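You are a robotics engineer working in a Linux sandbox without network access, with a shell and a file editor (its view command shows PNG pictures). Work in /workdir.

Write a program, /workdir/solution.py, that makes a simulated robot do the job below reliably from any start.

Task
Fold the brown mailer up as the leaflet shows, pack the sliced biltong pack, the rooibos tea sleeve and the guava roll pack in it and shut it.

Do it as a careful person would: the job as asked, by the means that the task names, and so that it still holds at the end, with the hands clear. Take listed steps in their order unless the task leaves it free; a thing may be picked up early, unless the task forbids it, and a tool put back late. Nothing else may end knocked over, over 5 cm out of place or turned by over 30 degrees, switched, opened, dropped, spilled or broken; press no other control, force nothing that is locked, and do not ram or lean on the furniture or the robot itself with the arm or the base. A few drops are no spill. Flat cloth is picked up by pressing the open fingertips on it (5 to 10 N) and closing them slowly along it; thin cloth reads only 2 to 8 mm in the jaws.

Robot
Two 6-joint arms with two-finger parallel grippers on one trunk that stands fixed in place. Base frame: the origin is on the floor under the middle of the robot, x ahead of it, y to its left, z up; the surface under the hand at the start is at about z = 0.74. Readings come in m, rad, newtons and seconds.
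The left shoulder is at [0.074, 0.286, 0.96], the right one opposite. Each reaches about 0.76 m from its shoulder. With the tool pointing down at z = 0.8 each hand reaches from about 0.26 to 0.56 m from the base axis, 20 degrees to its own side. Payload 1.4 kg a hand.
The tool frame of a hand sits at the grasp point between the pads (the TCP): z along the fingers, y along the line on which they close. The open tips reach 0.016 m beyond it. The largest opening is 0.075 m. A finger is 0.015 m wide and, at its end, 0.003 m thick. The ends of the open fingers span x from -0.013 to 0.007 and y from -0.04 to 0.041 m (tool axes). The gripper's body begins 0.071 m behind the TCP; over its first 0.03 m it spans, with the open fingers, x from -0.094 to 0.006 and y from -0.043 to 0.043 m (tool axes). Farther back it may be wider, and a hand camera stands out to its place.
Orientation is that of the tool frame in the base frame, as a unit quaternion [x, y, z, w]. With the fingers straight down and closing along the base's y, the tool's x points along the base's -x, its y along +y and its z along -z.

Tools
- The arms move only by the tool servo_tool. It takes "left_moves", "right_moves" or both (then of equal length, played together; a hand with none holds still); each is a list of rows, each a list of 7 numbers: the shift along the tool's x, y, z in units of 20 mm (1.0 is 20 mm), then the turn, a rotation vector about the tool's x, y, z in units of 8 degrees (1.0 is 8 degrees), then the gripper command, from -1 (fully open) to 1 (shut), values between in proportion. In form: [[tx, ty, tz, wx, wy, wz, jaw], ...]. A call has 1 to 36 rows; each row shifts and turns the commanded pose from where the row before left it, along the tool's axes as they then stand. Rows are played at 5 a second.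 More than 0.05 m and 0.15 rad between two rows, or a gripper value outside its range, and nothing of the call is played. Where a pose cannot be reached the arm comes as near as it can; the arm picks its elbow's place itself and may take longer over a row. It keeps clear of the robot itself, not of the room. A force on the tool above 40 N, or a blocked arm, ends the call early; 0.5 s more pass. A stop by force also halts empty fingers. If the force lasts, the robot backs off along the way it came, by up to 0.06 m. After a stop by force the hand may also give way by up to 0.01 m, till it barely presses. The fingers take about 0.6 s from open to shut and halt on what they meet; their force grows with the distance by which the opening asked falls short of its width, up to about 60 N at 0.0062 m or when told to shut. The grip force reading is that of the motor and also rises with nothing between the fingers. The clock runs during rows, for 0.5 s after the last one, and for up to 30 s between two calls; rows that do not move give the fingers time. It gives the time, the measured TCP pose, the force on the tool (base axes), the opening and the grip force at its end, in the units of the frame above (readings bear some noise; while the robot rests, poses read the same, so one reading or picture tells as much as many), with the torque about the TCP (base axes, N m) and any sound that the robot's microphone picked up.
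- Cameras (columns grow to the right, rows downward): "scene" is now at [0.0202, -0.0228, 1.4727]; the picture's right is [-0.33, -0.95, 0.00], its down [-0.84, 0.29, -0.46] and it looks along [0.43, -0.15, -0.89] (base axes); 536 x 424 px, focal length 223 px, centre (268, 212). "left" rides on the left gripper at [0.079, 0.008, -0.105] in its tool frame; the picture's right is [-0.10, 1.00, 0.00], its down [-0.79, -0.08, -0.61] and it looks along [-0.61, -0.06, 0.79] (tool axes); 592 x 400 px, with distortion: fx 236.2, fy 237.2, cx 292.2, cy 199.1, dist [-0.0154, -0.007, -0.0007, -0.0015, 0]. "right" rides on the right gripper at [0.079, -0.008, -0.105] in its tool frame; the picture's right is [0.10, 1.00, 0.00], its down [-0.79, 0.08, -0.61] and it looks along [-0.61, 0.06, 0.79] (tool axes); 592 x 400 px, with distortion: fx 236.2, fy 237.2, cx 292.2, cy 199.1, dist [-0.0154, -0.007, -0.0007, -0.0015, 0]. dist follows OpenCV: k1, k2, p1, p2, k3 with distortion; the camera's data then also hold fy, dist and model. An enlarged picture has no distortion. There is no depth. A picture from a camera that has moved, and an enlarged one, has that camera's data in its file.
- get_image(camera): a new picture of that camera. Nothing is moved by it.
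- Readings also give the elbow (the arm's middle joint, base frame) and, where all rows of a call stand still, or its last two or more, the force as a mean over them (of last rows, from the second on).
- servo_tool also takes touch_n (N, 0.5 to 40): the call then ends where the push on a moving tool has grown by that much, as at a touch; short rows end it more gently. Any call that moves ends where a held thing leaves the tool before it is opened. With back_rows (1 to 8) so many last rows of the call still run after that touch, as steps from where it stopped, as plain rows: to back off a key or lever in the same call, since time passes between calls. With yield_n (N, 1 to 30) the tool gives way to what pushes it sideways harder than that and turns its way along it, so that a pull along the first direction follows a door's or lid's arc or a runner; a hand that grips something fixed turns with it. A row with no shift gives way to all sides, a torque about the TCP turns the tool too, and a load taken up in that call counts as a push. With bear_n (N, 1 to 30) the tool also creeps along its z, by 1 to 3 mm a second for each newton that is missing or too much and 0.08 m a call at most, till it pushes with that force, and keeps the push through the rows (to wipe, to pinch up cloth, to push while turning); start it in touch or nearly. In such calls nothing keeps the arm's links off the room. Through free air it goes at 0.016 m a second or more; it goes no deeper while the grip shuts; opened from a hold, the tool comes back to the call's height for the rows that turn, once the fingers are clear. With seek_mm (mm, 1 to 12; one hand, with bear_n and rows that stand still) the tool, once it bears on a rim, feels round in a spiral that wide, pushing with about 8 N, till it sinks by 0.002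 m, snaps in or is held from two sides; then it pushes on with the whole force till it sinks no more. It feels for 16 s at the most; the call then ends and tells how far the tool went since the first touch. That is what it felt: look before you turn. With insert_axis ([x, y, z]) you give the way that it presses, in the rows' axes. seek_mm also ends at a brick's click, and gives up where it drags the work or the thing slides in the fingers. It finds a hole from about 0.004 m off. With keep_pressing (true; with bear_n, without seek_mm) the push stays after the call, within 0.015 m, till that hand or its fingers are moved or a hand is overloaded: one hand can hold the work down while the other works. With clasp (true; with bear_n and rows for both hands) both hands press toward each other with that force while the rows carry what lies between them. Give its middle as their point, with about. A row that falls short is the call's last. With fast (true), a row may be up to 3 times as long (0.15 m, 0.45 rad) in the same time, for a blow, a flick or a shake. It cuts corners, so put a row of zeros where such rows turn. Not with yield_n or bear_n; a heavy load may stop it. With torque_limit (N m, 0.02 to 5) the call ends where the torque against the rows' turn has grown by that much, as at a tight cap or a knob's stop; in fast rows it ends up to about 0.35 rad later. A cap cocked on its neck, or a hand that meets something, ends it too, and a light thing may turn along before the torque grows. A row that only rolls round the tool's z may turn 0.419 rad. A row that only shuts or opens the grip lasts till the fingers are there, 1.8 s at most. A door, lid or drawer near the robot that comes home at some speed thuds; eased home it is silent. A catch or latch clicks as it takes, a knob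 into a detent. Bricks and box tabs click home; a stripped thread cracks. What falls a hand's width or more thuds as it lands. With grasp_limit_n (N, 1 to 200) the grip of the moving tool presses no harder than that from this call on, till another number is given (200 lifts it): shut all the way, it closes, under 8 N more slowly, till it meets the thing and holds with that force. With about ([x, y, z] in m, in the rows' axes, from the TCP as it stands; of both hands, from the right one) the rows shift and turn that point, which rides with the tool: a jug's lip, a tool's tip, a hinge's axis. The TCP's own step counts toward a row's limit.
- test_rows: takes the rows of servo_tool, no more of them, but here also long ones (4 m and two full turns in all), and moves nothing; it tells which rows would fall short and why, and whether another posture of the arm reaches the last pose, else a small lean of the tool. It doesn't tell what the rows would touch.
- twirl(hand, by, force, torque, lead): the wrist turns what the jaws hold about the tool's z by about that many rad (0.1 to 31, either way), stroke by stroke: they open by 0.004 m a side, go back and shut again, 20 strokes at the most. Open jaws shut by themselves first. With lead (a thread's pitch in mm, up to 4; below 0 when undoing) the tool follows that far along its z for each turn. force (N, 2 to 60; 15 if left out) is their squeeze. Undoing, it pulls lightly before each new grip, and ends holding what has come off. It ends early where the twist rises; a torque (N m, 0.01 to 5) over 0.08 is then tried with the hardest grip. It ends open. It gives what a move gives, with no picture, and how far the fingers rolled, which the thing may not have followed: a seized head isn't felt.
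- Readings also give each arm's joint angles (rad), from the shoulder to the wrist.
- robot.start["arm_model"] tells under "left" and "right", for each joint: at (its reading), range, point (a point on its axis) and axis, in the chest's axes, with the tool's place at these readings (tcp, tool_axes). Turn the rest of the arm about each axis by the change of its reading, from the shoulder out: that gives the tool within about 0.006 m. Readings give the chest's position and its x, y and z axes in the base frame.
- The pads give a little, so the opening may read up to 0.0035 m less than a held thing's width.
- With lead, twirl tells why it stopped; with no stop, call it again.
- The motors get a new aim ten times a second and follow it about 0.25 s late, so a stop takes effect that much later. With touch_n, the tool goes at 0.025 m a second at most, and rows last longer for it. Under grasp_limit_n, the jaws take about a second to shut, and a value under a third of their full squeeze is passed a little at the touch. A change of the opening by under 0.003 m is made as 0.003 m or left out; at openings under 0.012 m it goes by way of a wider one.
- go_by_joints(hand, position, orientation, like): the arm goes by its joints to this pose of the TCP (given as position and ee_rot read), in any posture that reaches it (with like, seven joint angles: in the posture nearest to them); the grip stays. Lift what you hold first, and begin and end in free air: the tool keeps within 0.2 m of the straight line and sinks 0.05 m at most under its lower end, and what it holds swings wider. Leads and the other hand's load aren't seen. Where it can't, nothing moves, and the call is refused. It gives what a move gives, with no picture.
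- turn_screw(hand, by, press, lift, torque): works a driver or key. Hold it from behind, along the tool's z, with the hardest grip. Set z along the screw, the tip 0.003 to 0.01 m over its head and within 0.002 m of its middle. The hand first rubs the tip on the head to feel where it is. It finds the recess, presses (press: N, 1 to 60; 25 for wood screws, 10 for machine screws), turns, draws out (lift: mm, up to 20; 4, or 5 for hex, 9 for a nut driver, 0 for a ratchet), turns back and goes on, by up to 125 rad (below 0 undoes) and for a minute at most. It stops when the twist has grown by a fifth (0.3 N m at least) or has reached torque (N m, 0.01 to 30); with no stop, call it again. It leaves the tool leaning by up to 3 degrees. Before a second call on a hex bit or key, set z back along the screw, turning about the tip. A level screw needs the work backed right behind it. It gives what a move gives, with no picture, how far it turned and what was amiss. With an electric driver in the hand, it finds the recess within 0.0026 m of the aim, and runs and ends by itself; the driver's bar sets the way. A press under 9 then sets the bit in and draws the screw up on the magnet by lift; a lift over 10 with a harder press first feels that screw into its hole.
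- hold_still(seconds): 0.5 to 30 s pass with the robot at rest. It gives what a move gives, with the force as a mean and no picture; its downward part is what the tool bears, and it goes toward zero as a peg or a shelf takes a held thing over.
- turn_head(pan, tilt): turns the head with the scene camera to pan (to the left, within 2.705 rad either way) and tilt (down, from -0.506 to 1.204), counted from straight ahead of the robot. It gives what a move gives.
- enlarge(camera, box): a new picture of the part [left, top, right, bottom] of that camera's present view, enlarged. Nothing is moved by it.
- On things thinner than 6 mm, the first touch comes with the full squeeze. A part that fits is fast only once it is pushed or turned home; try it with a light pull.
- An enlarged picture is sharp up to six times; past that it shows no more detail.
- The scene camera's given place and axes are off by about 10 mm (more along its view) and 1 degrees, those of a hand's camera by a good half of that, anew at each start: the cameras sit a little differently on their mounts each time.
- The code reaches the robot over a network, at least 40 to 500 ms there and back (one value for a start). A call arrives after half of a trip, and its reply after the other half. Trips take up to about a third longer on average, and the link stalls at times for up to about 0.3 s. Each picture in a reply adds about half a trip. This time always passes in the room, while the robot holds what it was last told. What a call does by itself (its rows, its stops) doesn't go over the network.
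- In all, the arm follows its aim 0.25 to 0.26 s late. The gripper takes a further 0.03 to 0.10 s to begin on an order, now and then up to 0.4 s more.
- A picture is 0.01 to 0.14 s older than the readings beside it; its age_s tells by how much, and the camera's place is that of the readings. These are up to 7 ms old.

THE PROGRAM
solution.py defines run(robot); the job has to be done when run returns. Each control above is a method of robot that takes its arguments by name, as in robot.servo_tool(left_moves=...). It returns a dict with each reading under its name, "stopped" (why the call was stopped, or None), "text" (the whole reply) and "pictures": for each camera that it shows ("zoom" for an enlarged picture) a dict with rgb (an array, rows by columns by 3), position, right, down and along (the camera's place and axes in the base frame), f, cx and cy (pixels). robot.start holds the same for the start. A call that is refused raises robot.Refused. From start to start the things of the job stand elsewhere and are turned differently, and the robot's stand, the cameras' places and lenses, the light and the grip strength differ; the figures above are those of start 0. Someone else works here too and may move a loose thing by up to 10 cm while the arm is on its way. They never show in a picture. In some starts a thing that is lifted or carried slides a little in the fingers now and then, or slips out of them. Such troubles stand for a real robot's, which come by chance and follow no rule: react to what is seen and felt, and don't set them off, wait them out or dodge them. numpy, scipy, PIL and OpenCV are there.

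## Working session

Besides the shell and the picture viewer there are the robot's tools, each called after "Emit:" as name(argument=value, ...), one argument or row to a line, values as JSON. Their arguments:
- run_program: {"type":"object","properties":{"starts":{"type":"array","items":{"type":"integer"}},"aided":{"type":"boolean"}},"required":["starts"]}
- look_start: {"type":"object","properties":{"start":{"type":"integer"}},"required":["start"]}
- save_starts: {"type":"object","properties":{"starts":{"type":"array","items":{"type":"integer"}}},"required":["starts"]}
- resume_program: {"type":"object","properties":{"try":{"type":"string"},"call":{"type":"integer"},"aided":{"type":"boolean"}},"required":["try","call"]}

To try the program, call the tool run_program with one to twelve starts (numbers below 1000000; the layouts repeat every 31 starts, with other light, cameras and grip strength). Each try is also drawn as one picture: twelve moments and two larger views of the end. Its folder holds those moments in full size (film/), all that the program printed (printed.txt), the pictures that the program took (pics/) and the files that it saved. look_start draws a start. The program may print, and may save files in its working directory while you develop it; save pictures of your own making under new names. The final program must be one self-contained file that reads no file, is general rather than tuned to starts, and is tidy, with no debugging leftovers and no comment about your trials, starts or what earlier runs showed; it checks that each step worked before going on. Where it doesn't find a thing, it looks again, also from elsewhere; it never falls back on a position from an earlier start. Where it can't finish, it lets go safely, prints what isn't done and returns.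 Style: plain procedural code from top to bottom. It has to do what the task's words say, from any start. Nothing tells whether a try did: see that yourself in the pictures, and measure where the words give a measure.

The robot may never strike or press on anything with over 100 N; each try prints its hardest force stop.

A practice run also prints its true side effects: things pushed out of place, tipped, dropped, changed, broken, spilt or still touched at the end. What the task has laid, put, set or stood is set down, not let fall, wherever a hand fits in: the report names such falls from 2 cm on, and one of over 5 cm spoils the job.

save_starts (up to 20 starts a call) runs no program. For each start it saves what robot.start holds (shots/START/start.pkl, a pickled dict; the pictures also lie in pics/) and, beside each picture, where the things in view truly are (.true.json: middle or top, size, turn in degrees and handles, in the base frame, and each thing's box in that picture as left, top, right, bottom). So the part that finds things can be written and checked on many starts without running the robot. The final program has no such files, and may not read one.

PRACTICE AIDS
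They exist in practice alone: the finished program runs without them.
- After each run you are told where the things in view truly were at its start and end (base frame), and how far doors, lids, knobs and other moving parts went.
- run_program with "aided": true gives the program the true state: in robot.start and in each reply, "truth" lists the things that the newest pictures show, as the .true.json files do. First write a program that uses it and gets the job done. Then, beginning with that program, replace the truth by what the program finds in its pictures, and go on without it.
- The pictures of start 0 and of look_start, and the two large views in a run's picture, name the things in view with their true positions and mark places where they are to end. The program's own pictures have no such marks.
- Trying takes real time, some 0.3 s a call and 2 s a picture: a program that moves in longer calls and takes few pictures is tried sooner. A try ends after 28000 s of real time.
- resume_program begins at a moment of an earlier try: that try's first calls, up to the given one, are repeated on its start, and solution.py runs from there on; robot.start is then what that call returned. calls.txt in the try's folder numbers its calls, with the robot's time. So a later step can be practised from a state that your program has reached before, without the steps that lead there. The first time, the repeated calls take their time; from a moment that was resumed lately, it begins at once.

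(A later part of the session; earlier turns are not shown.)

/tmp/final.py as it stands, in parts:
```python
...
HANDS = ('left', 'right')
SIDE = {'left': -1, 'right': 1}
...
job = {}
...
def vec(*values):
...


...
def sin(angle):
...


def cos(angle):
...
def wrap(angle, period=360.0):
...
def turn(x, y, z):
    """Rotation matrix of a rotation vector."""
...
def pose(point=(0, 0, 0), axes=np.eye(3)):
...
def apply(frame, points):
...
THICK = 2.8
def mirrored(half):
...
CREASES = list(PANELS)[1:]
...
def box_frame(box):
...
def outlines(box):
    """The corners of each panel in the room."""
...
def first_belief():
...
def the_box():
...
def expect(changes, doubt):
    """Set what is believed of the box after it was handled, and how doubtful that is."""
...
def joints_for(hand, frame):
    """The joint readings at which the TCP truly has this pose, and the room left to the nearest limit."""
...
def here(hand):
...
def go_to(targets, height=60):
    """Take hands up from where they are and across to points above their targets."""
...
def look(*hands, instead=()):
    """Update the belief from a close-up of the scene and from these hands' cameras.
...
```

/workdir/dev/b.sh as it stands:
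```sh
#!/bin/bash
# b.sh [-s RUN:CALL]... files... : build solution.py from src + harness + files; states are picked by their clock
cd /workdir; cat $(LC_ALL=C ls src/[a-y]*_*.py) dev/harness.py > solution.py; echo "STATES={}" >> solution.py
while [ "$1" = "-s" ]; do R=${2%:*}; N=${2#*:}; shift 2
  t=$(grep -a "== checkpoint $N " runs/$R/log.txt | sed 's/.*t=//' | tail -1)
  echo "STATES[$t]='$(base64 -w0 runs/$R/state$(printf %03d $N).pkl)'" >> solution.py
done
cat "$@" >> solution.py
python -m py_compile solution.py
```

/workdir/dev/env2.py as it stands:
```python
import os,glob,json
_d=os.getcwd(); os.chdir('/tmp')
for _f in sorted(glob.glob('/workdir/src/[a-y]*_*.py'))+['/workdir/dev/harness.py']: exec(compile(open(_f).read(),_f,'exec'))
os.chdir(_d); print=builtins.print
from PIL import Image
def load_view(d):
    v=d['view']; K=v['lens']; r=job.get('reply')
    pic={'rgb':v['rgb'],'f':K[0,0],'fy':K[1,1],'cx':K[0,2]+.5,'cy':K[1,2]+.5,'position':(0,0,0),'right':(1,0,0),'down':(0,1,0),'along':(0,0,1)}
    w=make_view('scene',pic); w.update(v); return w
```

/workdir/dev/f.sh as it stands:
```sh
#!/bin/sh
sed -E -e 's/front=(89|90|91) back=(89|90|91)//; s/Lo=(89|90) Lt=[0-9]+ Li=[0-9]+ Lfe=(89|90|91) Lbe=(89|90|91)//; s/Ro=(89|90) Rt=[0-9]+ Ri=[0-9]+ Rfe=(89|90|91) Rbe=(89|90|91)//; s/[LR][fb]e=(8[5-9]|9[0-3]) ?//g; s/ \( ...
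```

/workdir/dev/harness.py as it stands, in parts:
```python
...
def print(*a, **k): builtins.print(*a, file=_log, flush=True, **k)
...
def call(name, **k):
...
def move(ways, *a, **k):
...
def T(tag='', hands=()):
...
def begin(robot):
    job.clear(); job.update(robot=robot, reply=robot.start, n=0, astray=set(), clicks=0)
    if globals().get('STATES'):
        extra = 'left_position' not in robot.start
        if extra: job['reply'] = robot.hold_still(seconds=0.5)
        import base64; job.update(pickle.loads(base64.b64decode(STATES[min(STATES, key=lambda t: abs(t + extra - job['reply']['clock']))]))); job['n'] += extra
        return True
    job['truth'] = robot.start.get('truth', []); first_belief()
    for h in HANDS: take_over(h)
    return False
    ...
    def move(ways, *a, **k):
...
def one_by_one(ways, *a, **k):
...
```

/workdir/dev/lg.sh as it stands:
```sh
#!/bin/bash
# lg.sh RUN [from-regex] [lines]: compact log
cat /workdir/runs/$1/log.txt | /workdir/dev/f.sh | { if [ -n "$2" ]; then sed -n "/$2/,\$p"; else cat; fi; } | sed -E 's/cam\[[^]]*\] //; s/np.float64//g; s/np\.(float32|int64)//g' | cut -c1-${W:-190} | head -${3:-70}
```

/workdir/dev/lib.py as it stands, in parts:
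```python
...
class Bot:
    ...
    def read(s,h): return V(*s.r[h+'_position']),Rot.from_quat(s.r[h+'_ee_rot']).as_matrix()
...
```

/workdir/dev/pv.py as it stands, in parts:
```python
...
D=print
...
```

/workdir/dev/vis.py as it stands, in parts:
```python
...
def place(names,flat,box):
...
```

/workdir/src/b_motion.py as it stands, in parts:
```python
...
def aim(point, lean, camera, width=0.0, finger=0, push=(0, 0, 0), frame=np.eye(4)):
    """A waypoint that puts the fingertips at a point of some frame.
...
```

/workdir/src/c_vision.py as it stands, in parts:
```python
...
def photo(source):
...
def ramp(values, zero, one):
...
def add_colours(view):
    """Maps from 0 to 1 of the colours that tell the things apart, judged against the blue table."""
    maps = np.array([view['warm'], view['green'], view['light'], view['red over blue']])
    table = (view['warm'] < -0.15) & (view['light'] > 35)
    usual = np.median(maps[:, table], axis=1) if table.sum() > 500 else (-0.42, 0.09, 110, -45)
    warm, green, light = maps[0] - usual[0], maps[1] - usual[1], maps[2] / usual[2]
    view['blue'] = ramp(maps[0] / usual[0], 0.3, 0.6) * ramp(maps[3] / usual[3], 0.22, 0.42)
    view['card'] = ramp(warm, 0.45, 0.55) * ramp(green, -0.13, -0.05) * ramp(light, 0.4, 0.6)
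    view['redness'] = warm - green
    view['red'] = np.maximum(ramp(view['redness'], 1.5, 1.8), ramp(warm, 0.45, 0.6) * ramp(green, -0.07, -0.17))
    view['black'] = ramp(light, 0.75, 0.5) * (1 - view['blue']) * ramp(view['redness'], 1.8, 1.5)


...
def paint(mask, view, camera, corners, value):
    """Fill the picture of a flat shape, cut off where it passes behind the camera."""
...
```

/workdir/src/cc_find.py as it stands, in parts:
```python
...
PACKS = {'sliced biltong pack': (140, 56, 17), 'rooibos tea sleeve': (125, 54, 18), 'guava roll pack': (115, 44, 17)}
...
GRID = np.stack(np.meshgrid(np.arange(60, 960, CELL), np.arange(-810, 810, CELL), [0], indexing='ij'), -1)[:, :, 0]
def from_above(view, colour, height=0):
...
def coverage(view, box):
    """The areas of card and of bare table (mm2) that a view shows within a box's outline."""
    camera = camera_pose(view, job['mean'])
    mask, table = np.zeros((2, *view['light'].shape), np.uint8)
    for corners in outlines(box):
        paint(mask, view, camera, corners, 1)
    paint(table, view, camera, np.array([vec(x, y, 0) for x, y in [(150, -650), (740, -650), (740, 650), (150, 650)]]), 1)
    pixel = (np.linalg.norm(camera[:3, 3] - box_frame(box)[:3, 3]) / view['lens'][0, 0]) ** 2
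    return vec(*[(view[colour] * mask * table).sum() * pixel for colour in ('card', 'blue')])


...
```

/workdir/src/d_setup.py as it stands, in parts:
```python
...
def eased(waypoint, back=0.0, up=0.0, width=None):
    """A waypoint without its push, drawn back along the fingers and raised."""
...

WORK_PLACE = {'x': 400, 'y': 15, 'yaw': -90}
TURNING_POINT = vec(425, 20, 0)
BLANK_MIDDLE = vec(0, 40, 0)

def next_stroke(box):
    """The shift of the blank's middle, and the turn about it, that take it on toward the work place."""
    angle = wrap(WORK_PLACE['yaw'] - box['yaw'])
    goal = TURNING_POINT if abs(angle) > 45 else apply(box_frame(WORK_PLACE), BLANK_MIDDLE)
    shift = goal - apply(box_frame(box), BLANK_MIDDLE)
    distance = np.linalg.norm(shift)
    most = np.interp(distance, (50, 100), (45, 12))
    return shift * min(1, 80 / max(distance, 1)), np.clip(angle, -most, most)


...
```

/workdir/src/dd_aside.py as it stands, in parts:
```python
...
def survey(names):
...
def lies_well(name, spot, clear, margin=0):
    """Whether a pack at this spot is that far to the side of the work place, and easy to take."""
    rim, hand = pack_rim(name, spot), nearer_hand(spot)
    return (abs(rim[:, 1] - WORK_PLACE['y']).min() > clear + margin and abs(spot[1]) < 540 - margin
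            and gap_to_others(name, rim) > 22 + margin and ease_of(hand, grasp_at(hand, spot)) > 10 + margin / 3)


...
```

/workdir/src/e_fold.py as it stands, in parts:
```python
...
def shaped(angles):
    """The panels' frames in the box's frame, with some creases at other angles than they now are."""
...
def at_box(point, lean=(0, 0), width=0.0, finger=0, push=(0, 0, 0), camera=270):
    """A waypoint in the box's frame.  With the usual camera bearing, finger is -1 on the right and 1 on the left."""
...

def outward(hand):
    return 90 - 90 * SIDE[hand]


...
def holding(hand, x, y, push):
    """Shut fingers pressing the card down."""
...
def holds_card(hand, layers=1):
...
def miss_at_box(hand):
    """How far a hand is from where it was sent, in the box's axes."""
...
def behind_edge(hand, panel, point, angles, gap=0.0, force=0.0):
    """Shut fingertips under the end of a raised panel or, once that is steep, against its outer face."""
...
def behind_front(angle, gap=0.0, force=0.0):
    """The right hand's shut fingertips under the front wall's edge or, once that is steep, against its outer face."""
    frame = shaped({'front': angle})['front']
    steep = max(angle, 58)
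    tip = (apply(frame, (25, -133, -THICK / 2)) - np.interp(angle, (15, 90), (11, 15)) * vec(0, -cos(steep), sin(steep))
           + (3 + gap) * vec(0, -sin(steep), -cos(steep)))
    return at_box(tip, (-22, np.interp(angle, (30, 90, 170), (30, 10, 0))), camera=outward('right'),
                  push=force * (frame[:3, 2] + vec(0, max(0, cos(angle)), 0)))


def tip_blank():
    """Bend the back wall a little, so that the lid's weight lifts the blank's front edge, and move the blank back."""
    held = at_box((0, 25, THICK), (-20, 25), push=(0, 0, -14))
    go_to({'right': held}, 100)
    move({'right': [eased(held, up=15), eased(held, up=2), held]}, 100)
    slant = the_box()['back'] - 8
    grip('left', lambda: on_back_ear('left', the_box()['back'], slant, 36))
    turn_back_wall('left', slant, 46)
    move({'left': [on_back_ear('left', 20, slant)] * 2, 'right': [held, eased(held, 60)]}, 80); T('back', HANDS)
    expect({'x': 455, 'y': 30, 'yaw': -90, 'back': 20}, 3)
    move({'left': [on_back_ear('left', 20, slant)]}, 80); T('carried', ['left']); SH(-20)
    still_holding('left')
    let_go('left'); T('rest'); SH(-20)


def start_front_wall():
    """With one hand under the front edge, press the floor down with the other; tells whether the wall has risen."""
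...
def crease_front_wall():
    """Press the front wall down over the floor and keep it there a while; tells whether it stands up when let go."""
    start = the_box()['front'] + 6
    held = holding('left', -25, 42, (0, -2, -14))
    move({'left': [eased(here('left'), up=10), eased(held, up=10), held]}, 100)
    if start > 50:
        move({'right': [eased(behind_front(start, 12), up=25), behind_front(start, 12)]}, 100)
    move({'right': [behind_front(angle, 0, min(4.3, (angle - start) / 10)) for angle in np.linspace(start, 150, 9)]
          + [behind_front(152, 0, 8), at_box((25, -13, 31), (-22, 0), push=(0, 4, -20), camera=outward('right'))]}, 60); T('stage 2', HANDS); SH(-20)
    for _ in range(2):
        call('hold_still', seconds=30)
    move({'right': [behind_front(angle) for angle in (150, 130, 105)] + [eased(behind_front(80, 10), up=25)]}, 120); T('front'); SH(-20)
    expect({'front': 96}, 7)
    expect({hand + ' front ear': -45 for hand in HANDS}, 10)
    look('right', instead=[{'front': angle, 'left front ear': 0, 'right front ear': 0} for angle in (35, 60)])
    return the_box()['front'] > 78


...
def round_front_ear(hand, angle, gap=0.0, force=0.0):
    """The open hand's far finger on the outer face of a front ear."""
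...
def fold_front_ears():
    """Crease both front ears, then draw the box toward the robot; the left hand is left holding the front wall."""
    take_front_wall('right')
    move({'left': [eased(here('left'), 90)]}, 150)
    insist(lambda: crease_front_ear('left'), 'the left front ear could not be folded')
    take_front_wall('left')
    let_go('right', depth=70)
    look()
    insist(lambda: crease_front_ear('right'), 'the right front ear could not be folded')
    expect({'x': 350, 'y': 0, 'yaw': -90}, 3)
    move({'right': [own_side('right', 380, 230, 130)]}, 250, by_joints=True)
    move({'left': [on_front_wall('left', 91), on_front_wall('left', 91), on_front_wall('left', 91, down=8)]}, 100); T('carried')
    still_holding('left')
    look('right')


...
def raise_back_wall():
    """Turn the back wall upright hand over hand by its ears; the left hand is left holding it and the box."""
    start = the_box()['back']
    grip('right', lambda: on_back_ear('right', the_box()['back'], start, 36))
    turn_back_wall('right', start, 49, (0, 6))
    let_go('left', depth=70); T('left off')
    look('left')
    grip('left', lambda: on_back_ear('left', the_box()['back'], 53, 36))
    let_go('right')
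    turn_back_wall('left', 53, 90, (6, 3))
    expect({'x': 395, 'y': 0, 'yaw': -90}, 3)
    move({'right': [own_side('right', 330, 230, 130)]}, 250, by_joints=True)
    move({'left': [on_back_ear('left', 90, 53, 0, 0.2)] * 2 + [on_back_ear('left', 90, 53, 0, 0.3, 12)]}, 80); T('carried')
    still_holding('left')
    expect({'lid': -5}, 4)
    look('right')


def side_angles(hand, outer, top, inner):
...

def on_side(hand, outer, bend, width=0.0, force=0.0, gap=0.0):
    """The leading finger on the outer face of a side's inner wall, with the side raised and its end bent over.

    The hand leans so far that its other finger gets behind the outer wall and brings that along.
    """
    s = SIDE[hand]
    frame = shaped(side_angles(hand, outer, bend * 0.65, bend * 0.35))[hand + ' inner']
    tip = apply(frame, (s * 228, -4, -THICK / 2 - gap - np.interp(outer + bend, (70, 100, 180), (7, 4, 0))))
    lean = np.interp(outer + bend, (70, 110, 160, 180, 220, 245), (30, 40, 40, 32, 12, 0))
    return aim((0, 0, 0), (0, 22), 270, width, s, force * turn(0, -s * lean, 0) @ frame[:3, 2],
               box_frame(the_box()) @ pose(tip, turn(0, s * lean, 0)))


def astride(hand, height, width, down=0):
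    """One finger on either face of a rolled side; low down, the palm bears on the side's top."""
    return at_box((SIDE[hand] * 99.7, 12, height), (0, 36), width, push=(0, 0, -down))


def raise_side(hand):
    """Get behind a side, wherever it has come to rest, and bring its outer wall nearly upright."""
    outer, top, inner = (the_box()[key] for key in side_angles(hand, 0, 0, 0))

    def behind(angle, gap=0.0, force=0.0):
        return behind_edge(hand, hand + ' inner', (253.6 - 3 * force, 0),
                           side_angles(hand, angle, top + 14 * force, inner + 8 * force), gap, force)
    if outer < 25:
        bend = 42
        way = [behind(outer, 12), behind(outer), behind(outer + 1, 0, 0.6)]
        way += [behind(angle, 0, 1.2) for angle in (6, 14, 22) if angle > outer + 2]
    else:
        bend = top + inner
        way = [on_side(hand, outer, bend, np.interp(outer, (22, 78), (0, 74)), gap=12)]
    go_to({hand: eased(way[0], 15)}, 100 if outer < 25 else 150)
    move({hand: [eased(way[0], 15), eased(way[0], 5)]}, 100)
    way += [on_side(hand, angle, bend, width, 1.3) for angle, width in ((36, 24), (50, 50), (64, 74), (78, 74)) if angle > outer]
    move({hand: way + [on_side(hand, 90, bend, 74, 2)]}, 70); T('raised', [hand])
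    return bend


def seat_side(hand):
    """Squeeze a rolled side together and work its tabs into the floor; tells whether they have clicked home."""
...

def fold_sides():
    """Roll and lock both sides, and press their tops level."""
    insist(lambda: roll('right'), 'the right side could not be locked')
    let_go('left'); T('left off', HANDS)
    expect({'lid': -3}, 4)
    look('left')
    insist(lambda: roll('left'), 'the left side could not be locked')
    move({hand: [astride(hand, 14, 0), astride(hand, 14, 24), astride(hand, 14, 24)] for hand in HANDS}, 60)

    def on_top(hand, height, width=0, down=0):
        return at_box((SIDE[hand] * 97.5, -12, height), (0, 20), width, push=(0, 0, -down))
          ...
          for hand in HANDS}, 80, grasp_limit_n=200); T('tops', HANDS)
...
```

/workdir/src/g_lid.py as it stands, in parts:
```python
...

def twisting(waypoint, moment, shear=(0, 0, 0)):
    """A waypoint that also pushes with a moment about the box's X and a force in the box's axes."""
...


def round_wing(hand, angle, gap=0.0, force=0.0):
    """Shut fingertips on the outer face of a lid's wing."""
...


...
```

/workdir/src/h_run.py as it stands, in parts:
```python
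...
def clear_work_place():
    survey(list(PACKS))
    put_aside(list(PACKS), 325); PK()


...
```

```bash
cd /workdir; head -c 1500 dev/a5.py; echo ....; head -c 700 dev/a4.py; echo ....; head -c 500 dev/a3.py; echo ...; head -c 500 dev/a2.py; ls /tmp/*.py | tr '\n' ' '
```

```text
exec(open('/workdir/dev/env2.py').read())
import pickle
out={}
for f in sorted(glob.glob('/workdir/runs/0[67]*/pk*.pkl')):
    D_=pickle.load(open(f,'rb')); job['mean']=D_['mean']
    if len(D_['mean'])!=57 or not D_['truth'] or 'q' not in D_['view']: continue
    v=None
    for t in D_['truth']:
        if t['name'] in list(PACKS)[1:] and t['centre'][2]<0.755 and np.linalg.norm(vec(*t['centre'][:2])*1000-true_pose(D_['view']['source'],D_['view']['q'])[:2,3])<200:
            v=v or load_view(D_); sc,sp=find_pack(v,t['name'])
            out[f[14:],t['name'][:3]]=(sc,None if sp is None else np.r_[sp[:2]-vec(*t['centre'][:2])*1000,wrap(sp[2]-t['yaw'],180)])
pickle.dump(out,open(sys.argv[1],'wb'))
....
exec(open('/workdir/dev/env2.py').read())
import pickle, collections, time
C=collections.Counter()
def judge(v,truth,src,id):
    T={t['name']:t for t in truth}
    for n in PACKS:
        sc,sp=find_pack(v,n); t=T.get(n); c=None if t is None else vec(*t['centre'][:2])*1000
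        if sp is None or sc<0.35: r='none' if t else 'absent'
        elif t is None: 
            r='unlisted'; 
        elif np.linalg.norm(sp[:2]-c)<35: r='good' if sc>0.7 else 'weak'
        else: r='WRONG'
        if r in('WRONG','unlisted'): print(r,n[:3],src,id,round(sc,2),sp,c)
        C[n[:3],src,r]+=1
for d in sorted(glob.glob('/workdir/shots/*')):
    st=pickle.load(open(d+'/start.pkl','rb')); job['reply']=st; ....
exec(open('/workdir/dev/env2.py').read())
import pickle
def feats(view,name,spot):
    around = np.stack(np.meshgrid(*[np.arange(-3, 4)] * 3), -1).reshape(-1, 3)
    for step, reach in ((5,9),(2, 6), (1, 4), (0.6, 3)):
        sc = side_scores(view, name, spot + step * around*(1,1,.5), reach).mean(1)
        spot = spot + step * (around*(1,1,.5))[sc > sc.max() - 0.02].mean(0)
    score=np.sort(side_scores(view, name, spot[None], 9)[0]) @ (0.25, 0.5, 0.25, 0)
    L,W,H=PACKS[name]
    top=apply(s...
exec(open('/workdir/dev/env2.py').read())
import pickle
def pic(run,name):
    d=json.load(open(f'/workdir/runs/{run}/pics/{name}.json')); d['rgb']=np.array(Image.open(f'/workdir/runs/{run}/pics/{name}.png').convert('RGB')); return d
def shares(view,name,spot):
    L,W,H=PACKS[name]
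    top=apply(spot_frame(spot),[(x*L,y*W,H) for x in np.linspace(-.4,.4,17) for y in np.linspace(-.4,.4,9)])
    return {c:round(float(np.nan_to_num(seen(view,c,top)).mean()),2) for c in ('blue','card','pink','red','/tmp/a.py /tmp/c.py /tmp/c2.py /tmp/cc.py /tmp/col.py /tmp/final.py /tmp/ik.py /tmp/k.py /tmp/leaf.py /tmp/m.py /tmp/p.py /tmp/q.py /tmp/t.py /tmp/t1.py /tmp/u.py /tmp/x.py /tmp/y.py /tmp/y2.py 
```

```bash
cd /workdir; python dev/a4.py 2>&1 | tail -8 > /tmp/a4_old.txt; python - <<'E'
def sub(f,a,b,n=1):
    s=open(f).read(); assert s.count(a)>=1,(f,a); open(f,'w').write(s.replace(a,b))
f='src/c_vision.py'
sub(f,"table = (view['warm'] < -0.15) & (view['light'] > 35)","table = (view['warm'] < -0.15) & (maps[3] < min(-12, 0.45 * np.percentile(maps[3], 2)))")
sub(f,"    view['card'] = ramp(warm, 0.45, 0.55) * ramp(green, -0.13, -0.05) * ramp(light, 0.4, 0.6)\n",
"""    view['card'] = ramp(green, -0.13, -0.05) * np.maximum(ramp(warm, 0.45, 0.55) * ramp(light, 0.4, 0.6),
                                                          ramp(warm, 0.85, 1.0) * ramp(light, 0.12, 0.25))
    view['pale'] = (1 - view['blue']) * ramp(light, 0.8, 1.0)
""")
f='src/cc_find.py'
sub(f,"[(150, -650), (740, -650), (740, 650), (150, 650)]","mirrored_y")
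sub(f,"    paint(table, view, camera, np.array([vec(x, y, 0) for x, y in mirrored_y]), 1)\n","    paint(table, view, camera, np.array([vec(x, y, 0) for y, x in mirrored([(650, 220), (650, 740)])]), 1)\n")
f='src/d_setup.py'
sub(f,"""WORK_PLACE = {'x': 400, 'y': 15, 'yaw': -90}
""","")
sub(f,'''def next_stroke(box):
    """The shift of the blank's middle, and the turn about it, that take it on toward the work place."""
    angle = wrap(WORK_PLACE['yaw'] - box['yaw'])
    goal = TURNING_POINT if abs(angle) > 45 else apply(box_frame(WORK_PLACE), BLANK_MIDDLE)
''','''def gaps_to_blank(place, points):
    """How far points of the table lie from the flat blank, were it at this place."""
    shapes = [corners[:, :2].astype(np.float32) for corners in outlines({**place, **dict.fromkeys(CREASES, 0)})]
    return vec(*[-max(cv2.pointPolygonTest(shape, point[:2], True) for shape in shapes) for point in points])


def note_obstacles():
    """Note what stands at the back of the table, as the leaflet does, and choose the work place."""
    pale = cv2.morphologyEx(from_above(photo('scene'), 'pale'), cv2.MORPH_OPEN, np.ones((3, 3))) > 0.5
    points = GRID[pale & (abs(GRID[..., 0] - 710) < 90) & (abs(GRID[..., 1]) < 220)].astype(float)
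    job['obstacles'] = points[gaps_to_blank(the_box(), points) > 15]
    job['place'] = free_place(400, 15)
    D('  places', len(job['obstacles']), [free_place(*p)['y'] - p[1] for p in ((400, 15), (455, 30), (350, 0))])


def free_place(x, y):
    """The place nearest to this one, to either side, at which the blank keeps clear of the obstacles."""
    places = [{'x': x, 'y': y + shift, 'yaw': -90 + 0.08 * shift} for shift in sorted(range(-90, 91, 10), key=abs)]
    return max(places, key=lambda place: min([10, *gaps_to_blank(place, job['obstacles'])]))


def next_stroke(box):
    """The shift of the blank's middle, and the turn about it, that take it on toward the work place."""
    angle = wrap(job['place']['yaw'] - box['yaw'])
    goal = TURNING_POINT if abs(angle) > 45 else apply(box_frame(job['place']), BLANK_MIDDLE)
''')
sub('src/dd_aside.py',"WORK_PLACE['y']","job['place']['y']")
sub('src/h_run.py',"    survey(list(PACKS))\n","    note_obstacles()\n    survey(list(PACKS))\n")
f='src/e_fold.py'
sub(f,"expect({'x': 455, 'y': 30, 'yaw': -90, 'back': 20}, 3)","expect({**free_place(455, 30), 'back': 20}, 3)")
sub(f,"expect({'x': 350, 'y': 0, 'yaw': -90}, 3)","expect(free_place(350, 0), 3)")
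sub(f,"    expect({'x': 395, 'y': 0, 'yaw': -90}, 3)\n","    job['place'] = {'x': 395, 'y': 0, 'yaw': -90}\n    expect(job['place'], 3)\n")
E
python dev/a4.py 2>&1 | tail -8 > /tmp/a4_new.txt; cat /tmp/a4_old.txt; echo; cat /tmp/a4_new.txt
cat > /tmp/ik.py <<'E'
exec(open('/workdir/dev/pv.py').read().split("if __name__")[0])
np.set_printoptions(precision=0,suppress=True)
first_belief(); job['mean'][:]=0
for sh in (0,40,80):
    expect({'x':460,'y':30+sh,'yaw':-90+.08*sh,'back':15,'front':91},1)
    for h in HANDS:
        for w in [round_front_ear(h,a) for a in (-50,60,165)]+[eased(round_front_ear(h,-50),up=70)]: print(sh,h,*joints_for(h,w[0]),end=' | ')
        print()
E
python /tmp/ik.py | sed -E 's/([0-9])\.[0-9]+/\1/g'
```

```text
('sli', 'start h', 'WRONG') 15
('sli', 'start h', 'good') 23
('sli', 'start h', 'none') 50
('sli', 'start h', 'weak') 14
('sli', 'start s', 'WRONG') 2
('sli', 'start s', 'good') 26
('sli', 'start s', 'none') 12
('sli', 'start s', 'weak') 11

('sli', 'start h', 'WRONG') 16
('sli', 'start h', 'good') 23
('sli', 'start h', 'none') 49
('sli', 'start h', 'weak') 14
('sli', 'start s', 'WRONG') 2
('sli', 'start s', 'good') 29
('sli', 'start s', 'none') 8
('sli', 'start s', 'weak') 12
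0 left [ -4.  28. 138.  12. -32.  94.] 23 | 0 left [ -2.  38. 118.  23. -32.  92.] 26 | 0 left [-14.  35. 124.  13. -31. 106.] 12 | 0 left [ -4.  14. 134.  30. -32.  94.] 23 | 
0 right [  16.   28.  137.    5.   31. -109.] 9 | 0 right [  12.   38.  119.   17.   31. -104.] 14 | 0 right [  23.   37.  121.    8.   29. -117.] 0 | 0 right [  16.   14.  134.   22.   31. -109.] 9 | 
40 left [  4.  27. 140.  13. -32.  90.] 28 | 40 left [  5.  36. 121.  23. -32.  88.] 29 | 40 left [ -8.  33. 128.  12. -31. 103.] 15 | 40 left [  4.  12. 137.  32. -32.  90.] 28 | 
40 right [  21.   31.  132.    6.   30. -111.] 6 | 40 right [  17.   41.  112.   19.   31. -106.] 11 | 40 right [  28.   40.  114.   11.   29. -118.] -0 | 40 right [  21.   18.  129.   22.   30. -111.] 6 | 
80 left [ 11.  26. 142.  15. -32.  84.] 33 | 80 left [ 11.  35. 123.  25. -32.  84.] 33 | 80 left [ -1.  31. 131.  13. -32.  99.] 18 | 80 left [ 11.  11. 138.  34. -32.  84.] 33 | 
80 right [  26.   35.  125.    9.   30. -113.] 5 | 80 right [  21.   44.  105.   22.   31. -108.] 10 | 80 right [  32.   44.  106.   15.   29. -119.] -1 | 80 right [  26.   23.  122.   24.   30. -113.] 5 | 
```

```bash
cd /workdir; python - <<'E'
def sub(f,a,b,n=1):
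    s=open(f).read(); assert s.count(a)>=1,(f,a); open(f,'w').write(s.replace(a,b))
f='src/g_lid.py'; s=open(f).read(); a=s.index('def twisting'); b=s.index('def round_wing'); tw=s[a:b]; open(f,'w').write(s[:a]+s[b:])
f='src/e_fold.py'
sub(f,"def outward(hand):",tw+"def outward(hand):")
sub(f,"np.interp(angle, (15, 90), (11, 15)) * vec(0, -cos(steep), sin(steep))","np.interp(angle, (15, 90, 130), (11, 15, 12)) * vec(0, -cos(steep), sin(steep))")
s=open(f).read(); a=s.index("    move({'right': [behind_front(angle, 0, min(4.3,"); b=s.index("    move({'right': [behind_front(angle) for angle in (150")
s=s[:a]+'''    move({'right': [behind_front(angle, 0, min(4.3, (angle - start) / 10)) for angle in np.linspace(start, 134, 8)]}, 60); T('stage 2', HANDS)
    for pushes in (((137, 6, -7), (141, 8, -13), (146, 7.5, -19)), ((153, 5, -20),)):
        move({'right': [twisting(behind_front(angle), 0, (0, ahead, up)) for angle, ahead, up in pushes]}, 40); T('pressed', HANDS)
        call('hold_still', seconds=30)
'''+s[b:]
a=s.index("def on_side"); b=s.index("def fold_sides")
s=s[:a]+'''def on_side(hand, outer, bend, width=0.0, force=0.0, gap=0.0):
    """The leading finger on the outer face of a side's inner wall, with the side raised and its end bent over."""
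    s = SIDE[hand]
    frame = shaped(side_angles(hand, outer, bend * 0.65, bend * 0.35))[hand + ' inner']
    tip = apply(frame, (s * 228, -4, -THICK / 2 - gap - np.interp(outer + bend, (70, 100, 180), (7, 4, 0))))
    lean = np.interp(outer + bend, (70, 110), (30, 40))
    return aim((0, 0, 0), (0, 22), 270, width, s, force * turn(0, -s * lean, 0) @ frame[:3, 2],
               box_frame(the_box()) @ pose(tip, turn(0, s * lean, 0)))


def round_side(hand, outer, bend):
    """The leading finger on a side's inner wall, and the other one pressing its outer wall upright."""
    s = SIDE[hand]
    frame = shaped(side_angles(hand, 90, bend * 0.65, bend * 0.35))[hand + ' inner']
    tip = apply(frame, (s * np.interp(bend, (70, 110), (238, 230)), -4, -THICK / 2))
    lean = np.interp(bend, (70, 90, 130, 155), (40, 32, 12, 0))
    hinge, tilt = vec(s * 103.2, 0, 0), turn(0, s * (90 - outer), 0)
    waypoint = aim((0, 0, 0), (0, 22), 270, min(74, (103 - s * tip[0]) / cos(lean)), s,
                   frame=box_frame(the_box()) @ pose(hinge, tilt) @ pose(tip - hinge, turn(0, s * lean, 0)))
    return twisting(waypoint, 0, tilt @ vec(-s * np.interp(bend, (110, 150), (2.2, 0.8)), 0, -3.2))


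def astride(hand, height, width, down=0):
    """One finger on either face of a rolled side; low down, the palm bears on the side's top."""
    return at_box((SIDE[hand] * 99.7, 18, height), (0, 41), width, push=(0, 0, -down))


def raise_side(hand):
    """Get behind a side, wherever it has come to rest, and raise its outer wall; gives how far its end is bent."""
    outer, top, inner = (the_box()[key] for key in side_angles(hand, 0, 0, 0))

    def behind(angle, gap=0.0, force=0.0):
        return behind_edge(hand, hand + ' inner', (253.6 - 3 * force, 0),
                           side_angles(hand, angle, top + 14 * force, inner + 8 * force), gap, force)
    if top + inner > 65:
        bend = max(70, top + inner - 20)
        way = [eased(round_side(hand, outer - 6, bend), 30, width=75), eased(round_side(hand, outer - 6, bend), width=75)]
        way += [round_side(hand, angle, bend) for angle in np.linspace(outer, 90, 4)[1:]]
    else:
        if outer < 25:
            bend = 42
            way = [behind(outer, 12), behind(outer), behind(outer + 1, 0, 0.6)]
            way += [behind(angle, 0, 1.2) for angle in (6, 14, 22) if angle > outer + 2]
        else:
            bend = top + inner
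            way = [on_side(hand, outer, bend, np.interp(outer, (22, 78), (0, 74)), gap=12)]
        way += [on_side(hand, angle, bend, width, force) for angle, width, force in
                ((36, 24, 1.3), (50, 50, 1.3), (64, 74, 1.3), (78, 74, 1.3), (90, 74, 2)) if angle > outer]
    go_to({hand: eased(way[0], 15)}, 100 if outer < 25 else 150)
    move({hand: [eased(way[0], 15), eased(way[0], 5)]}, 100)
    move({hand: way}, 70); T('raised', [hand])
    return bend


def seat_side(hand):
    """Squeeze a rolled side together and work its tabs into the floor; tells whether they have clicked home."""
    move({hand: [astride(hand, 21, 0)] * 7}, 60, grasp_limit_n=50); T('squeezed', [hand])
    for _ in range(3 if holds_card(hand, 3.1) else 0):
        move({hand: [astride(hand, 21, 14)] * 4}, 60)
        move({hand: [astride(hand, 21, 0)] * 7}, 60, grasp_limit_n=14)
        move({hand: [astride(hand, 12, 0, 8), astride(hand, 12, 0, 20), astride(hand, 12, 0, 20)]}, 30); T('slid', [hand])
        if job['clicks'] < 2:
            move({hand: [astride(hand, 12, 13, 20)] * 4}, 30); T('loose', [hand])
        if job['clicks'] > 1:
            break
    return job['clicks'] > 0


def roll(hand):
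    """Roll a side over its ears and lock it; tells whether that has worked, and then the hand goes on holding it."""
    job['clicks'] = 0
    start = raise_side(hand)
    way = [round_side(hand, 90, bend) for bend in (70, 90, 110, 130, 145, 158) if bend > start]
    down = move({hand: way + [at_box((SIDE[hand] * 92, 18, 21), (0, 38), 24)]}, 60, again=False); T('rolled', HANDS)
    if down and miss_at_box(hand)[2] < 12 and seat_side(hand):
        move({hand: [astride(hand, 14, 0, 8)]}, 60)
        expect(side_angles(hand, 90, 85, 95), 1)
        return True
    back_off(hand)
    return False


def back_off(hand):
    """Let a side spring back, the hand following it out, and see where it has come to rest."""
    way = [eased(round_side(hand, outer, bend), 15, width=75) for outer, bend in ((90, 130), (80, 90), (50, 75))]
    move({hand: [eased(here(hand), width=60)] * 2 + way + [eased(way[-1], 50), at_box((SIDE[hand] * 250, -20, 150), width=75)]}, 80); T('backed off')
    expect(side_angles(hand, 50, 48, 48), 8)
    look(hand, instead=[side_angles(hand, *angles) for angles in
                        ((0, 12, 3), (12, 25, 12), (30, 30, 15), (45, 25, 15), (88, 80, 90))])


'''+s[b:]
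s=s.replace("[astride(hand, 14, 0), astride(hand, 14, 24), astride(hand, 14, 24)]","[astride(hand, 19, 0), astride(hand, 19, 24), astride(hand, 19, 24)]")
open(f,'w').write(s)
sub('dev/harness.py',"job['n'] += extra\n","job['n'] += extra; job.setdefault('obstacles', []); job.setdefault('place', {'x': 400, 'y': 15, 'yaw': -90})\n")
E
cat > /tmp/u.py <<'E'
def run(robot):
    begin(robot)
    if job['stage'] == 4:
        start_front_wall()
        start = the_box()['front'] + 6
        held = holding('left', -25, 42, (0, -2, -14))
        move({'left': [eased(here('left'), up=10), eased(held, up=10), held]}, 100)
        move({'right': [behind_front(angle, 0, min(4.3, (angle - start) / 10)) for angle in np.linspace(start, 125, 8)]}, 60); T('stage 2', HANDS)
        move({'right': [behind_front(angle) for angle in (125, 105, 85)] + [eased(behind_front(65, 10), up=25)]}, 120); T('front', HANDS)
        expect({'front': 62}, 7); look('right')
        print(crease_front_wall()); T('end', HANDS)
    else:
        hand = 'right'; job['clicks'] = 0
        start = raise_side(hand)
        one_by_one({hand: [round_side(hand, 90, bend) for bend in (70, 90, 110, 130, 145, 158)] + [at_box((SIDE[hand] * 92, 18, 21), (0, 38), 24)]}, 60)
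        back_off(hand)
        fold_sides()
E
dev/b.sh -s 081_start4:101 -s 081_start6:190 /tmp/u.py; sed -i 's/s\/Lo=(89|90) Lt=\[0-9\]+ Li/s\/Lo=(89|90) Lt=(8[2-9]|9[0-9]) Li/; s/s\/Ro=(89|90) Rt=\[0-9\]+ Ri/s\/Ro=(89|90) Rt=(8[2-9]|9[0-9]) Ri/' dev/f.sh; cat dev/f.sh | cut -c1-260
```

```text
#!/bin/sh
sed -E -e 's/front=(89|90|91) back=(89|90|91)//; s/Lo=(89|90) Lt=(8[2-9]|9[0-9]) Li=[0-9]+ Lfe=(89|90|91) Lbe=(89|90|91)//; s/Ro=(89|90) Rt=(8[2-9]|9[0-9]) Ri=[0-9]+ Rfe=(89|90|91) Rbe=(89|90|91)//; s/[LR][fb]e=(8[5-9]|9[0-3]) ?//g; s/ \(the readings are from.
```

Emit:
resume_program(
  try="081_start4",
  call=101,
  aided=true,
)

```text
start 4: the program ran to its end; ended at 338 s after 30 calls; force stops 0; side effects: home parcel is still touched; picture: runs/084_start4/film.png
truly, at the start (base frame, m): brown mailer middle [0.382, -0.036, 0.741], turned 142.0 degrees; sliced biltong pack middle [0.544, 0.344, 0.748], turned 31.0 degrees; brown mailer inside top [0.38, -0.039, 0.743], turned 142.0 degrees; rooibos tea sleeve middle [0.449, -0.388, 0.749], turned 174.0 degrees; guava roll pack middle [0.405, -0.491, 0.748], turned 40.0 degrees; brown mailer left lid wing middle [0.357, -0.263, 0.741], turned to 0.0 degrees (shut 90.0, open 0.0); brown mailer lid middle [0.263, -0.189, 0.741], turned to -0.0 degrees (shut 90.0, open 0.0); brown mailer tuck flap middle [0.206, -0.262, 0.741], turned to -0.0 degrees (shut 90.0, open 0.0); brown mailer left back ear middle [0.423, -0.191, 0.741], turned to 0.0 degrees (shut 90.0, open 0.0); brown mailer back wall middle [0.322, -0.113, 0.741], turned to -0.0 degrees (shut 90.0, open 0.0); brown mailer right lid wing middle [0.168, -0.116, 0.741], turned to 0.0 degrees (shut 90.0, open 0.0);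 brown mailer right front ear middle [0.341, 0.119, 0.741], turned to -0.0 degrees (shut 90.0, open 0.0); brown mailer left outer wall middle [0.493, -0.122, 0.741], turned to 0.0 degrees (shut 90.0, open 0.0); brown mailer right back ear middle [0.222, -0.034, 0.741], turned to 0.0 degrees (shut 90.0, open 0.0); brown mailer left wall top middle [0.524, -0.147, 0.741], turned to 0.0 degrees (shut 90.0, open 0.0); brown mailer right inner wall middle [0.209, 0.099, 0.741], turned to 0.0 degrees (shut 90.0, open 0.0)
truly, at the end (base frame, m): brown mailer middle [0.467, 0.026, 0.741], turned -89.0 degrees; sliced biltong pack middle [0.544, 0.42, 0.748], turned 32.0 degrees; brown mailer inside top [0.471, 0.026, 0.743], turned -89.0 degrees; rooibos tea sleeve middle [0.449, -0.388, 0.749], turned 174.0 degrees; brown mailer back wall middle [0.564, 0.028, 0.751], turned to 14.5 degrees (shut 90.0, open 0.0); brown mailer front wall middle [0.409, 0.025, 0.778], turned to 96.3 degrees (shut 90.0, open 0.0); brown mailer left back ear middle [0.553, 0.128, 0.777], turned to 90.2 degrees (shut 90.0, open 0.0); brown mailer right front ear middle [0.393, -0.096, 0.779], turned to -43.7 degrees (shut 90.0, open 0.0); brown mailer left outer wall middle [0.464, 0.166, 0.742], turned to 0.0 degrees (shut 90.0, open 0.0); brown mailer left front ear middle [0.388, 0.144, 0.779], turned to -43.7 degrees (shut 90.0, open 0.0); brown mailer right back ear middle [0.558, -0.072, 0.777], turned to 91.3 degrees (shut 90.0, open 0.0); brown mailer left wall top middle [0.463, 0.206, 0.742], turned to 12.0 degrees (shut 90.0, open 0.0); brown mailer lid middle [0.657, 0.03, 0.774], turned to -0.6 degrees (shut 90.0, open 0.0); brown mailer right outer wall middle [0.47, -0.114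, 0.742], turned to 0.0 degrees (shut 90.0, open 0.0); brown mailer left lid wing middle [0.655, 0.149, 0.774], turned to 0.3 degrees (shut 90.0, open 0.0); brown mailer left inner wall middle [0.462, 0.244, 0.752], turned to 2.1 degrees (shut 90.0, open 0.0)
truly, parts that move: brown mailer left lid wing turns from 90 (shut) to 0 (open) degrees: 0 at the start, 0 to 0.3 on the way, 0.3 at the end; brown mailer lid turns from 90 (shut) to 0 (open) degrees: -0 at the start, -0.6 to -0 on the way, -0.6 at the end; brown mailer tuck flap turns from 90 (shut) to 0 (open) degrees: -0 at the start, -0 to -0 on the way, -0 at the end; brown mailer left back ear turns from 90 (shut) to 0 (open) degrees: 0 at the start, 0 to 91.4 on the way, 90.2 at the end; brown mailer back wall turns from 90 (shut) to 0 (open) degrees: -0 at the start, -0 to 46.1 on the way, 14.5 at the end; brown mailer right lid wing turns from 90 (shut) to 0 (open) degrees: 0 at the start, 0 to 0 on the way, 0 at the end; brown mailer right front ear turns from 90 (shut) to 0 (open) degrees: -0 at the start, -76.4 to 0.2 on the way, -43.7 at the end; brown mailer left outer wall turns from 90 (shut) to 0 (open) degrees: 0 at the start, 0 to 0.6 on the way, 0 at the end
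```

Emit:
resume_program(
  try="081_start6",
  call=190,
  aided=true,
)

```text
start 6: the program crashed; ended at 495 s after 13 calls; force stops 0; side effects: home parcel left back ear is still touched; home parcel left dust is still touched; picture: runs/085_start6/film.png
truly, at the start (base frame, m): brown mailer middle [0.514, -0.06, 0.741], turned 46.0 degrees; sliced biltong pack middle [0.399, 0.354, 0.748], turned 126.0 degrees; brown mailer inside top [0.512, -0.057, 0.743], turned 46.0 degrees; rooibos tea sleeve middle [0.636, -0.269, 0.749], turned -148.0 degrees; guava roll pack middle [0.453, -0.332, 0.748], turned 68.0 degrees; brown mailer tuck flap middle [0.309, 0.14, 0.741], turned to -0.0 degrees (shut 90.0, open 0.0); brown mailer lid middle [0.375, 0.075, 0.741], turned to -0.0 degrees (shut 90.0, open 0.0); brown mailer left lid wing middle [0.292, -0.01, 0.741], turned to 0.0 degrees (shut 90.0, open 0.0); brown mailer right lid wing middle [0.459, 0.161, 0.741], turned to 0.0 degrees (shut 90.0, open 0.0); brown mailer back wall middle [0.444, 0.008, 0.741], turned to -0.0 degrees (shut 90.0, open 0.0); brown mailer left back ear middle [0.356, -0.084, 0.741], turned to 0.0 degrees (shut 90.0, open 0.0); brown mailer right back ear middle [0.534, 0.099, 0.741], turned to 0.0 degrees (shut 90.0, open 0.0); brown mailer left outer wall middle [0.417, -0.161, 0.741], turned to 0.0 degrees (shut 90.0, open 0.0); brown mailer right outer wall middle [0.612, 0.04, 0.741], turned to 0.0 degrees (shut 90.0, open 0.0); brown mailer left wall top middle [0.389, -0.189, 0.741], turned to 0.0 degrees (shut 90.0, open 0.0); brown mailer right wall top middle [0.64, 0.069, 0.741], turned to 0.0 degrees (shut 90.0, open 0.0)
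truly, at the end (base frame, m): brown mailer middle [0.406, 0.002, 0.742], turned -88.0 degrees; sliced biltong pack middle [0.41, 0.441, 0.748], turned 127.0 degrees; brown mailer inside top [0.41, 0.002, 0.743], turned -88.0 degrees; rooibos tea sleeve middle [0.527, -0.502, 0.749], turned -152.0 degrees; guava roll pack middle [0.459, -0.39, 0.748], turned 68.0 degrees; brown mailer left back ear middle [0.435, 0.105, 0.776], turned to 85.7 degrees (shut 90.0, open 0.0); brown mailer left outer wall middle [0.4, 0.141, 0.742], turned to 0.1 degrees (shut 90.0, open 0.0); brown mailer left front ear middle [0.368, 0.097, 0.777], turned to 95.7 degrees (shut 90.0, open 0.0); brown mailer left wall top middle [0.398, 0.181, 0.742], turned to 12.9 degrees (shut 90.0, open 0.0); brown mailer left lid wing middle [0.473, 0.124, 0.873], turned to -4.0 degrees (shut 90.0, open 0.0); brown mailer back wall middle [0.467, 0.004, 0.778], turned to 90.6 degrees (shut 90.0, open 0.0); brown mailer left inner wall middle [0.396, 0.219, 0.752], turned to 1.1 degrees (shut 90.0, open 0.0); brown mailer front wall middle [0.344, -0.001, 0.778], turned to 89.9 degrees (shut 90.0, open 0.0); brown mailer lid middle [0.477, 0.005, 0.874], turned to -10.4 degrees (shut 90.0, open 0.0); brown mailer right wall top middle [0.412, -0.146, 0.802], turned to 57.4 degrees (shut 90.0, open 0.0); brown mailer right inner wall middle [0.411, -0.117, 0.827], turned to 33.0 degrees (shut 90.0, open 0.0)
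truly, parts that move: brown mailer tuck flap turns from 90 (shut) to 0 (open) degrees: -0 at the start, -0 to -0 on the way, -0 at the end; brown mailer lid turns from 90 (shut) to 0 (open) degrees: -0 at the start, -10.8 to -0 on the way, -10.4 at the end; brown mailer left lid wing turns from 90 (shut) to 0 (open) degrees: 0 at the start, -4 to 0 on the way, -4 at the end; brown mailer right lid wing turns from 90 (shut) to 0 (open) degrees: 0 at the start, 0 to 0.3 on the way, 0.3 at the end; brown mailer back wall turns from 90 (shut) to 0 (open) degrees: -0 at the start, -0 to 90.6 on the way, 90.6 at the end; brown mailer left back ear turns from 90 (shut) to 0 (open) degrees: 0 at the start, 0 to 89.5 on the way, 85.7 at the end; brown mailer right back ear turns from 90 (shut) to 0 (open) degrees: 0 at the start, 0 to 90.1 on the way, 89.8 at the end; brown mailer left outer wall turns from 90 (shut) to 0 (open) degrees: 0 at the start, 0 to 0.1 on the way, 0.1 at the end
Traceback (most recent call last):
  File "solution.py", line 2030, in run
    back_off(hand)
    ~~~~~~~~^^^^^^
  File "solution.py", line 1572, in back_off
    look(hand, instead=[side_angles(hand, *angles) for angles in
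    ~~~~^^^^^^^^^^^^^^^^^^^^^^^^^^^^^^^^^^^^^^^^^^^^^^^^^^^^^^^^
  File "solution.py", line 886, in look
    ERR()
    ~~~^^
  File "solution.py", line 2004, in ERR
    if job.get('truth') and globals().get('STRICT', 1) and any(abs(b[n] - t[n]) > 25 for n in CREASES): raise GiveUp('dev: belief is off')
                                                                                                        ^^^^^^^^^^^^^^^^^^^^^^^^^^^^^^^^^^
<run_path>.GiveUp: dev: belief is off
```

```bash
cd /workdir; W=250 dev/lg.sh 084_start4 "stage 2" 16 | sed 's/Lt=12 Li=2//'; echo; W=200 dev/lg.sh 085_start6 "" 44 | sed 's/lid=-1[01] Lt=13 Lfe=96//'
```

```text
[118] stage 2 (467,26,-88.9) front=121 back=14  Rt=16 | l tip[-32.3 23.7 2. ] e[-2. -9. -0.7] F[-0.7 1.2 15.5] w0.0 | r tip[ 21.8 -40.4 52.8] e[ 1.3 -0.7 0.5] F[ 1.5 -6.2 1.5] w0.0
[119] front (467,26,-88.9) front=61 back=14  Rt=16 | l tip[-32.2 23.6 2. ] e[-1.9 -9.1 -0.7] F[-0.5 -0.1 17.5] w0.0 | r tip[ 23.7 -107.4 73.2] e[2.7 0.1 0.5] F[-1.5 3. -1.3] w0.0
 look [] card 427 bare 0.001
 obs[121] s ok 798/1293 box[-0.2 0.6 -0.1] front=59 Lt=12 Li=3 Rt=15 Ri=3
 obs[121] r ok 312/473 box[ 0.4 -0.1 -0. ] Lt=12 Li=3 Rt=15 Ri=3
 ERR [-8.4 5.1 0.4] 
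[124] stage 2 (467,26,-89.1) front=133 back=14  Rt=16 | l tip[-33.6 25.9 2.2] e[-2.7 -7. -0.5] F[ 0. 1.3 16.8] w0.0 | r tip[ 21.2 -32.7 44.9] e[ 1. -1.1 -2.3] F[ 0.9 -6.3 2.2] w0.0
[125] pressed (467,26,-88.9) front=146 back=14  Lfe=-24 Rt=16 Rfe=-24 | l tip[-33.5 26.2 2. ] e[-2.8 -6.9 -0.6] F[-1.2 0.6 16.2] w0.0 | r tip[ 22.6 -24.8 32.2] e[ 2.4 -1.9 -6. ] F[-0.4 -4.8 16.1] w0.0
[127] pressed (467,26,-88.9) front=161 back=14  Lfe=-76 Rt=16 Rfe=-76 | l tip[-33. 26.1 2.1] e[-2.4 -6.9 -0.6] F[-0.7 1.5 16. ] w0.0 | r tip[ 22.5 -19.4 20.1] e[ 2.3 -0.7 -12.1] F[-0.4 -5.8 16. ] w0.0
[129] front (467,26,-88.9) front=96 back=14  Lfe=-44 Rt=16 Rfe=-44 
 look [-138, -21] card 457 bare 0.001
 obs[131] s ok 840/1309 box[-0.3 0.2 0.1] front=98 Lt=12 Li=3 Lfe=-42 Rt=15 Ri=3 Rfe=-43
 obs[131] r ok 317/532 box[ 0.5 0. -0. ] front=97 Lt=12 Li=3 Lfe=-42 Rt=15 Ri=3
 ERR [-8.3 5.3 0.4] 
True
[131] end (467,26,-88.9) front=96 back=14  Lfe=-44 Rt=16 Rfe=-44 | l tip[-32.9 25.8 2.4] e[-2.4 -7.2 -0.3] F[-0.8 1.7 18. ] w0.0 | r tip[ 22.1 -93.6 78.7] e[ 1.5 0.8 -1.1] F[-2.3 2.7 -0.2] w0.0

[193] raised (397,2,-91.1)  Lw=-2 Ro=76 Rt=47 Ri=15 Rfe=102 | r tip[106.3 -3.8 92.2] e[ 0.6 0.1 -0.6] F[ 1.7 -3.3 0. ] w73.8
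[194] .0 (397,2,-91.3)  Lw=-2 Ro=90 Rt=54 Ri=15 Rfe=102 | r tip[79.4 -6.8 73. ] e[-0.2 -2.7 -3.1] F[ 1.3 -1.5 1.7] w73.8
[195] .1 (397,2,-91.4)  Lw=-2 Ro=90 Rt=75 Ri=16 Rfe=102 | r tip[79. -7.4 58.4] e[-0.2 -3.4 -3.5] F[ 1.4 -1.5 1.8] w67.2
[196] .2 (397,3,-91.6)  Lw=-2 Ro=90 Rt=96 Ri=15 Rfe=102 | r tip[82.3 -7.8 49.4] e[-0.7 -4.1 -2.3] F[ 3. -2.1 1.6] w53.9
[197] .3 (397,3,-91.9)  Lw=-2 Ro=90 Rt=99 Ri=33 Rfe=96 | r tip[85.5 -6.5 40.9] e[-1.2 -3.4 -0.6] F[ 2.5 -1.5 2.6] w43.7
[198] .4 (397,3,-91.9)  Lw=-2 Ro=90 Rt=99 Ri=49 Rfe=94 | r tip[89.1 -5.6 32.8] e[-2. -2.6 -2.2] F[ 2.6 -2.6 3.4] w35.3
[199] .5 (396,3,-91.9)  Lw=-2 Ro=90 Rt=99 Ri=62 | r tip[93.7 -4.9 30.5] e[-2. -3. 0.4] F[ 2.5 -1.5 4.9] w25.2
[200] .6 (406,1,-87.0)  Lw=-4 Ro=90 Rt=98 Ri=63 | r tip[95.4 -1.8 29.3] e[-0.2 -3.8 8.3] F[ 1.5 -4.8 10.7] w25.2
[201] backed off (406,2,-87.5)  Lw=-4 Ro=90 Rt=57 Ri=33 
 look [-448, -361, -170, -67, -87] card 732 bare 0.030
 obs[203] s ok 952/1392 box[6.6 0.6 2.9] Lt=12 Li=3 Ro=53 Rt=46 Ri=43 
 obs[203] r ok 319/591 box[-0. -0. 0.] Lt=12 Li=3 Rt=49 Ri=41 
 ERR [-3.7 -4. 0. ] Lw:0/-4 Ro:52/90 Rt:49/57 Ri:41/33
```

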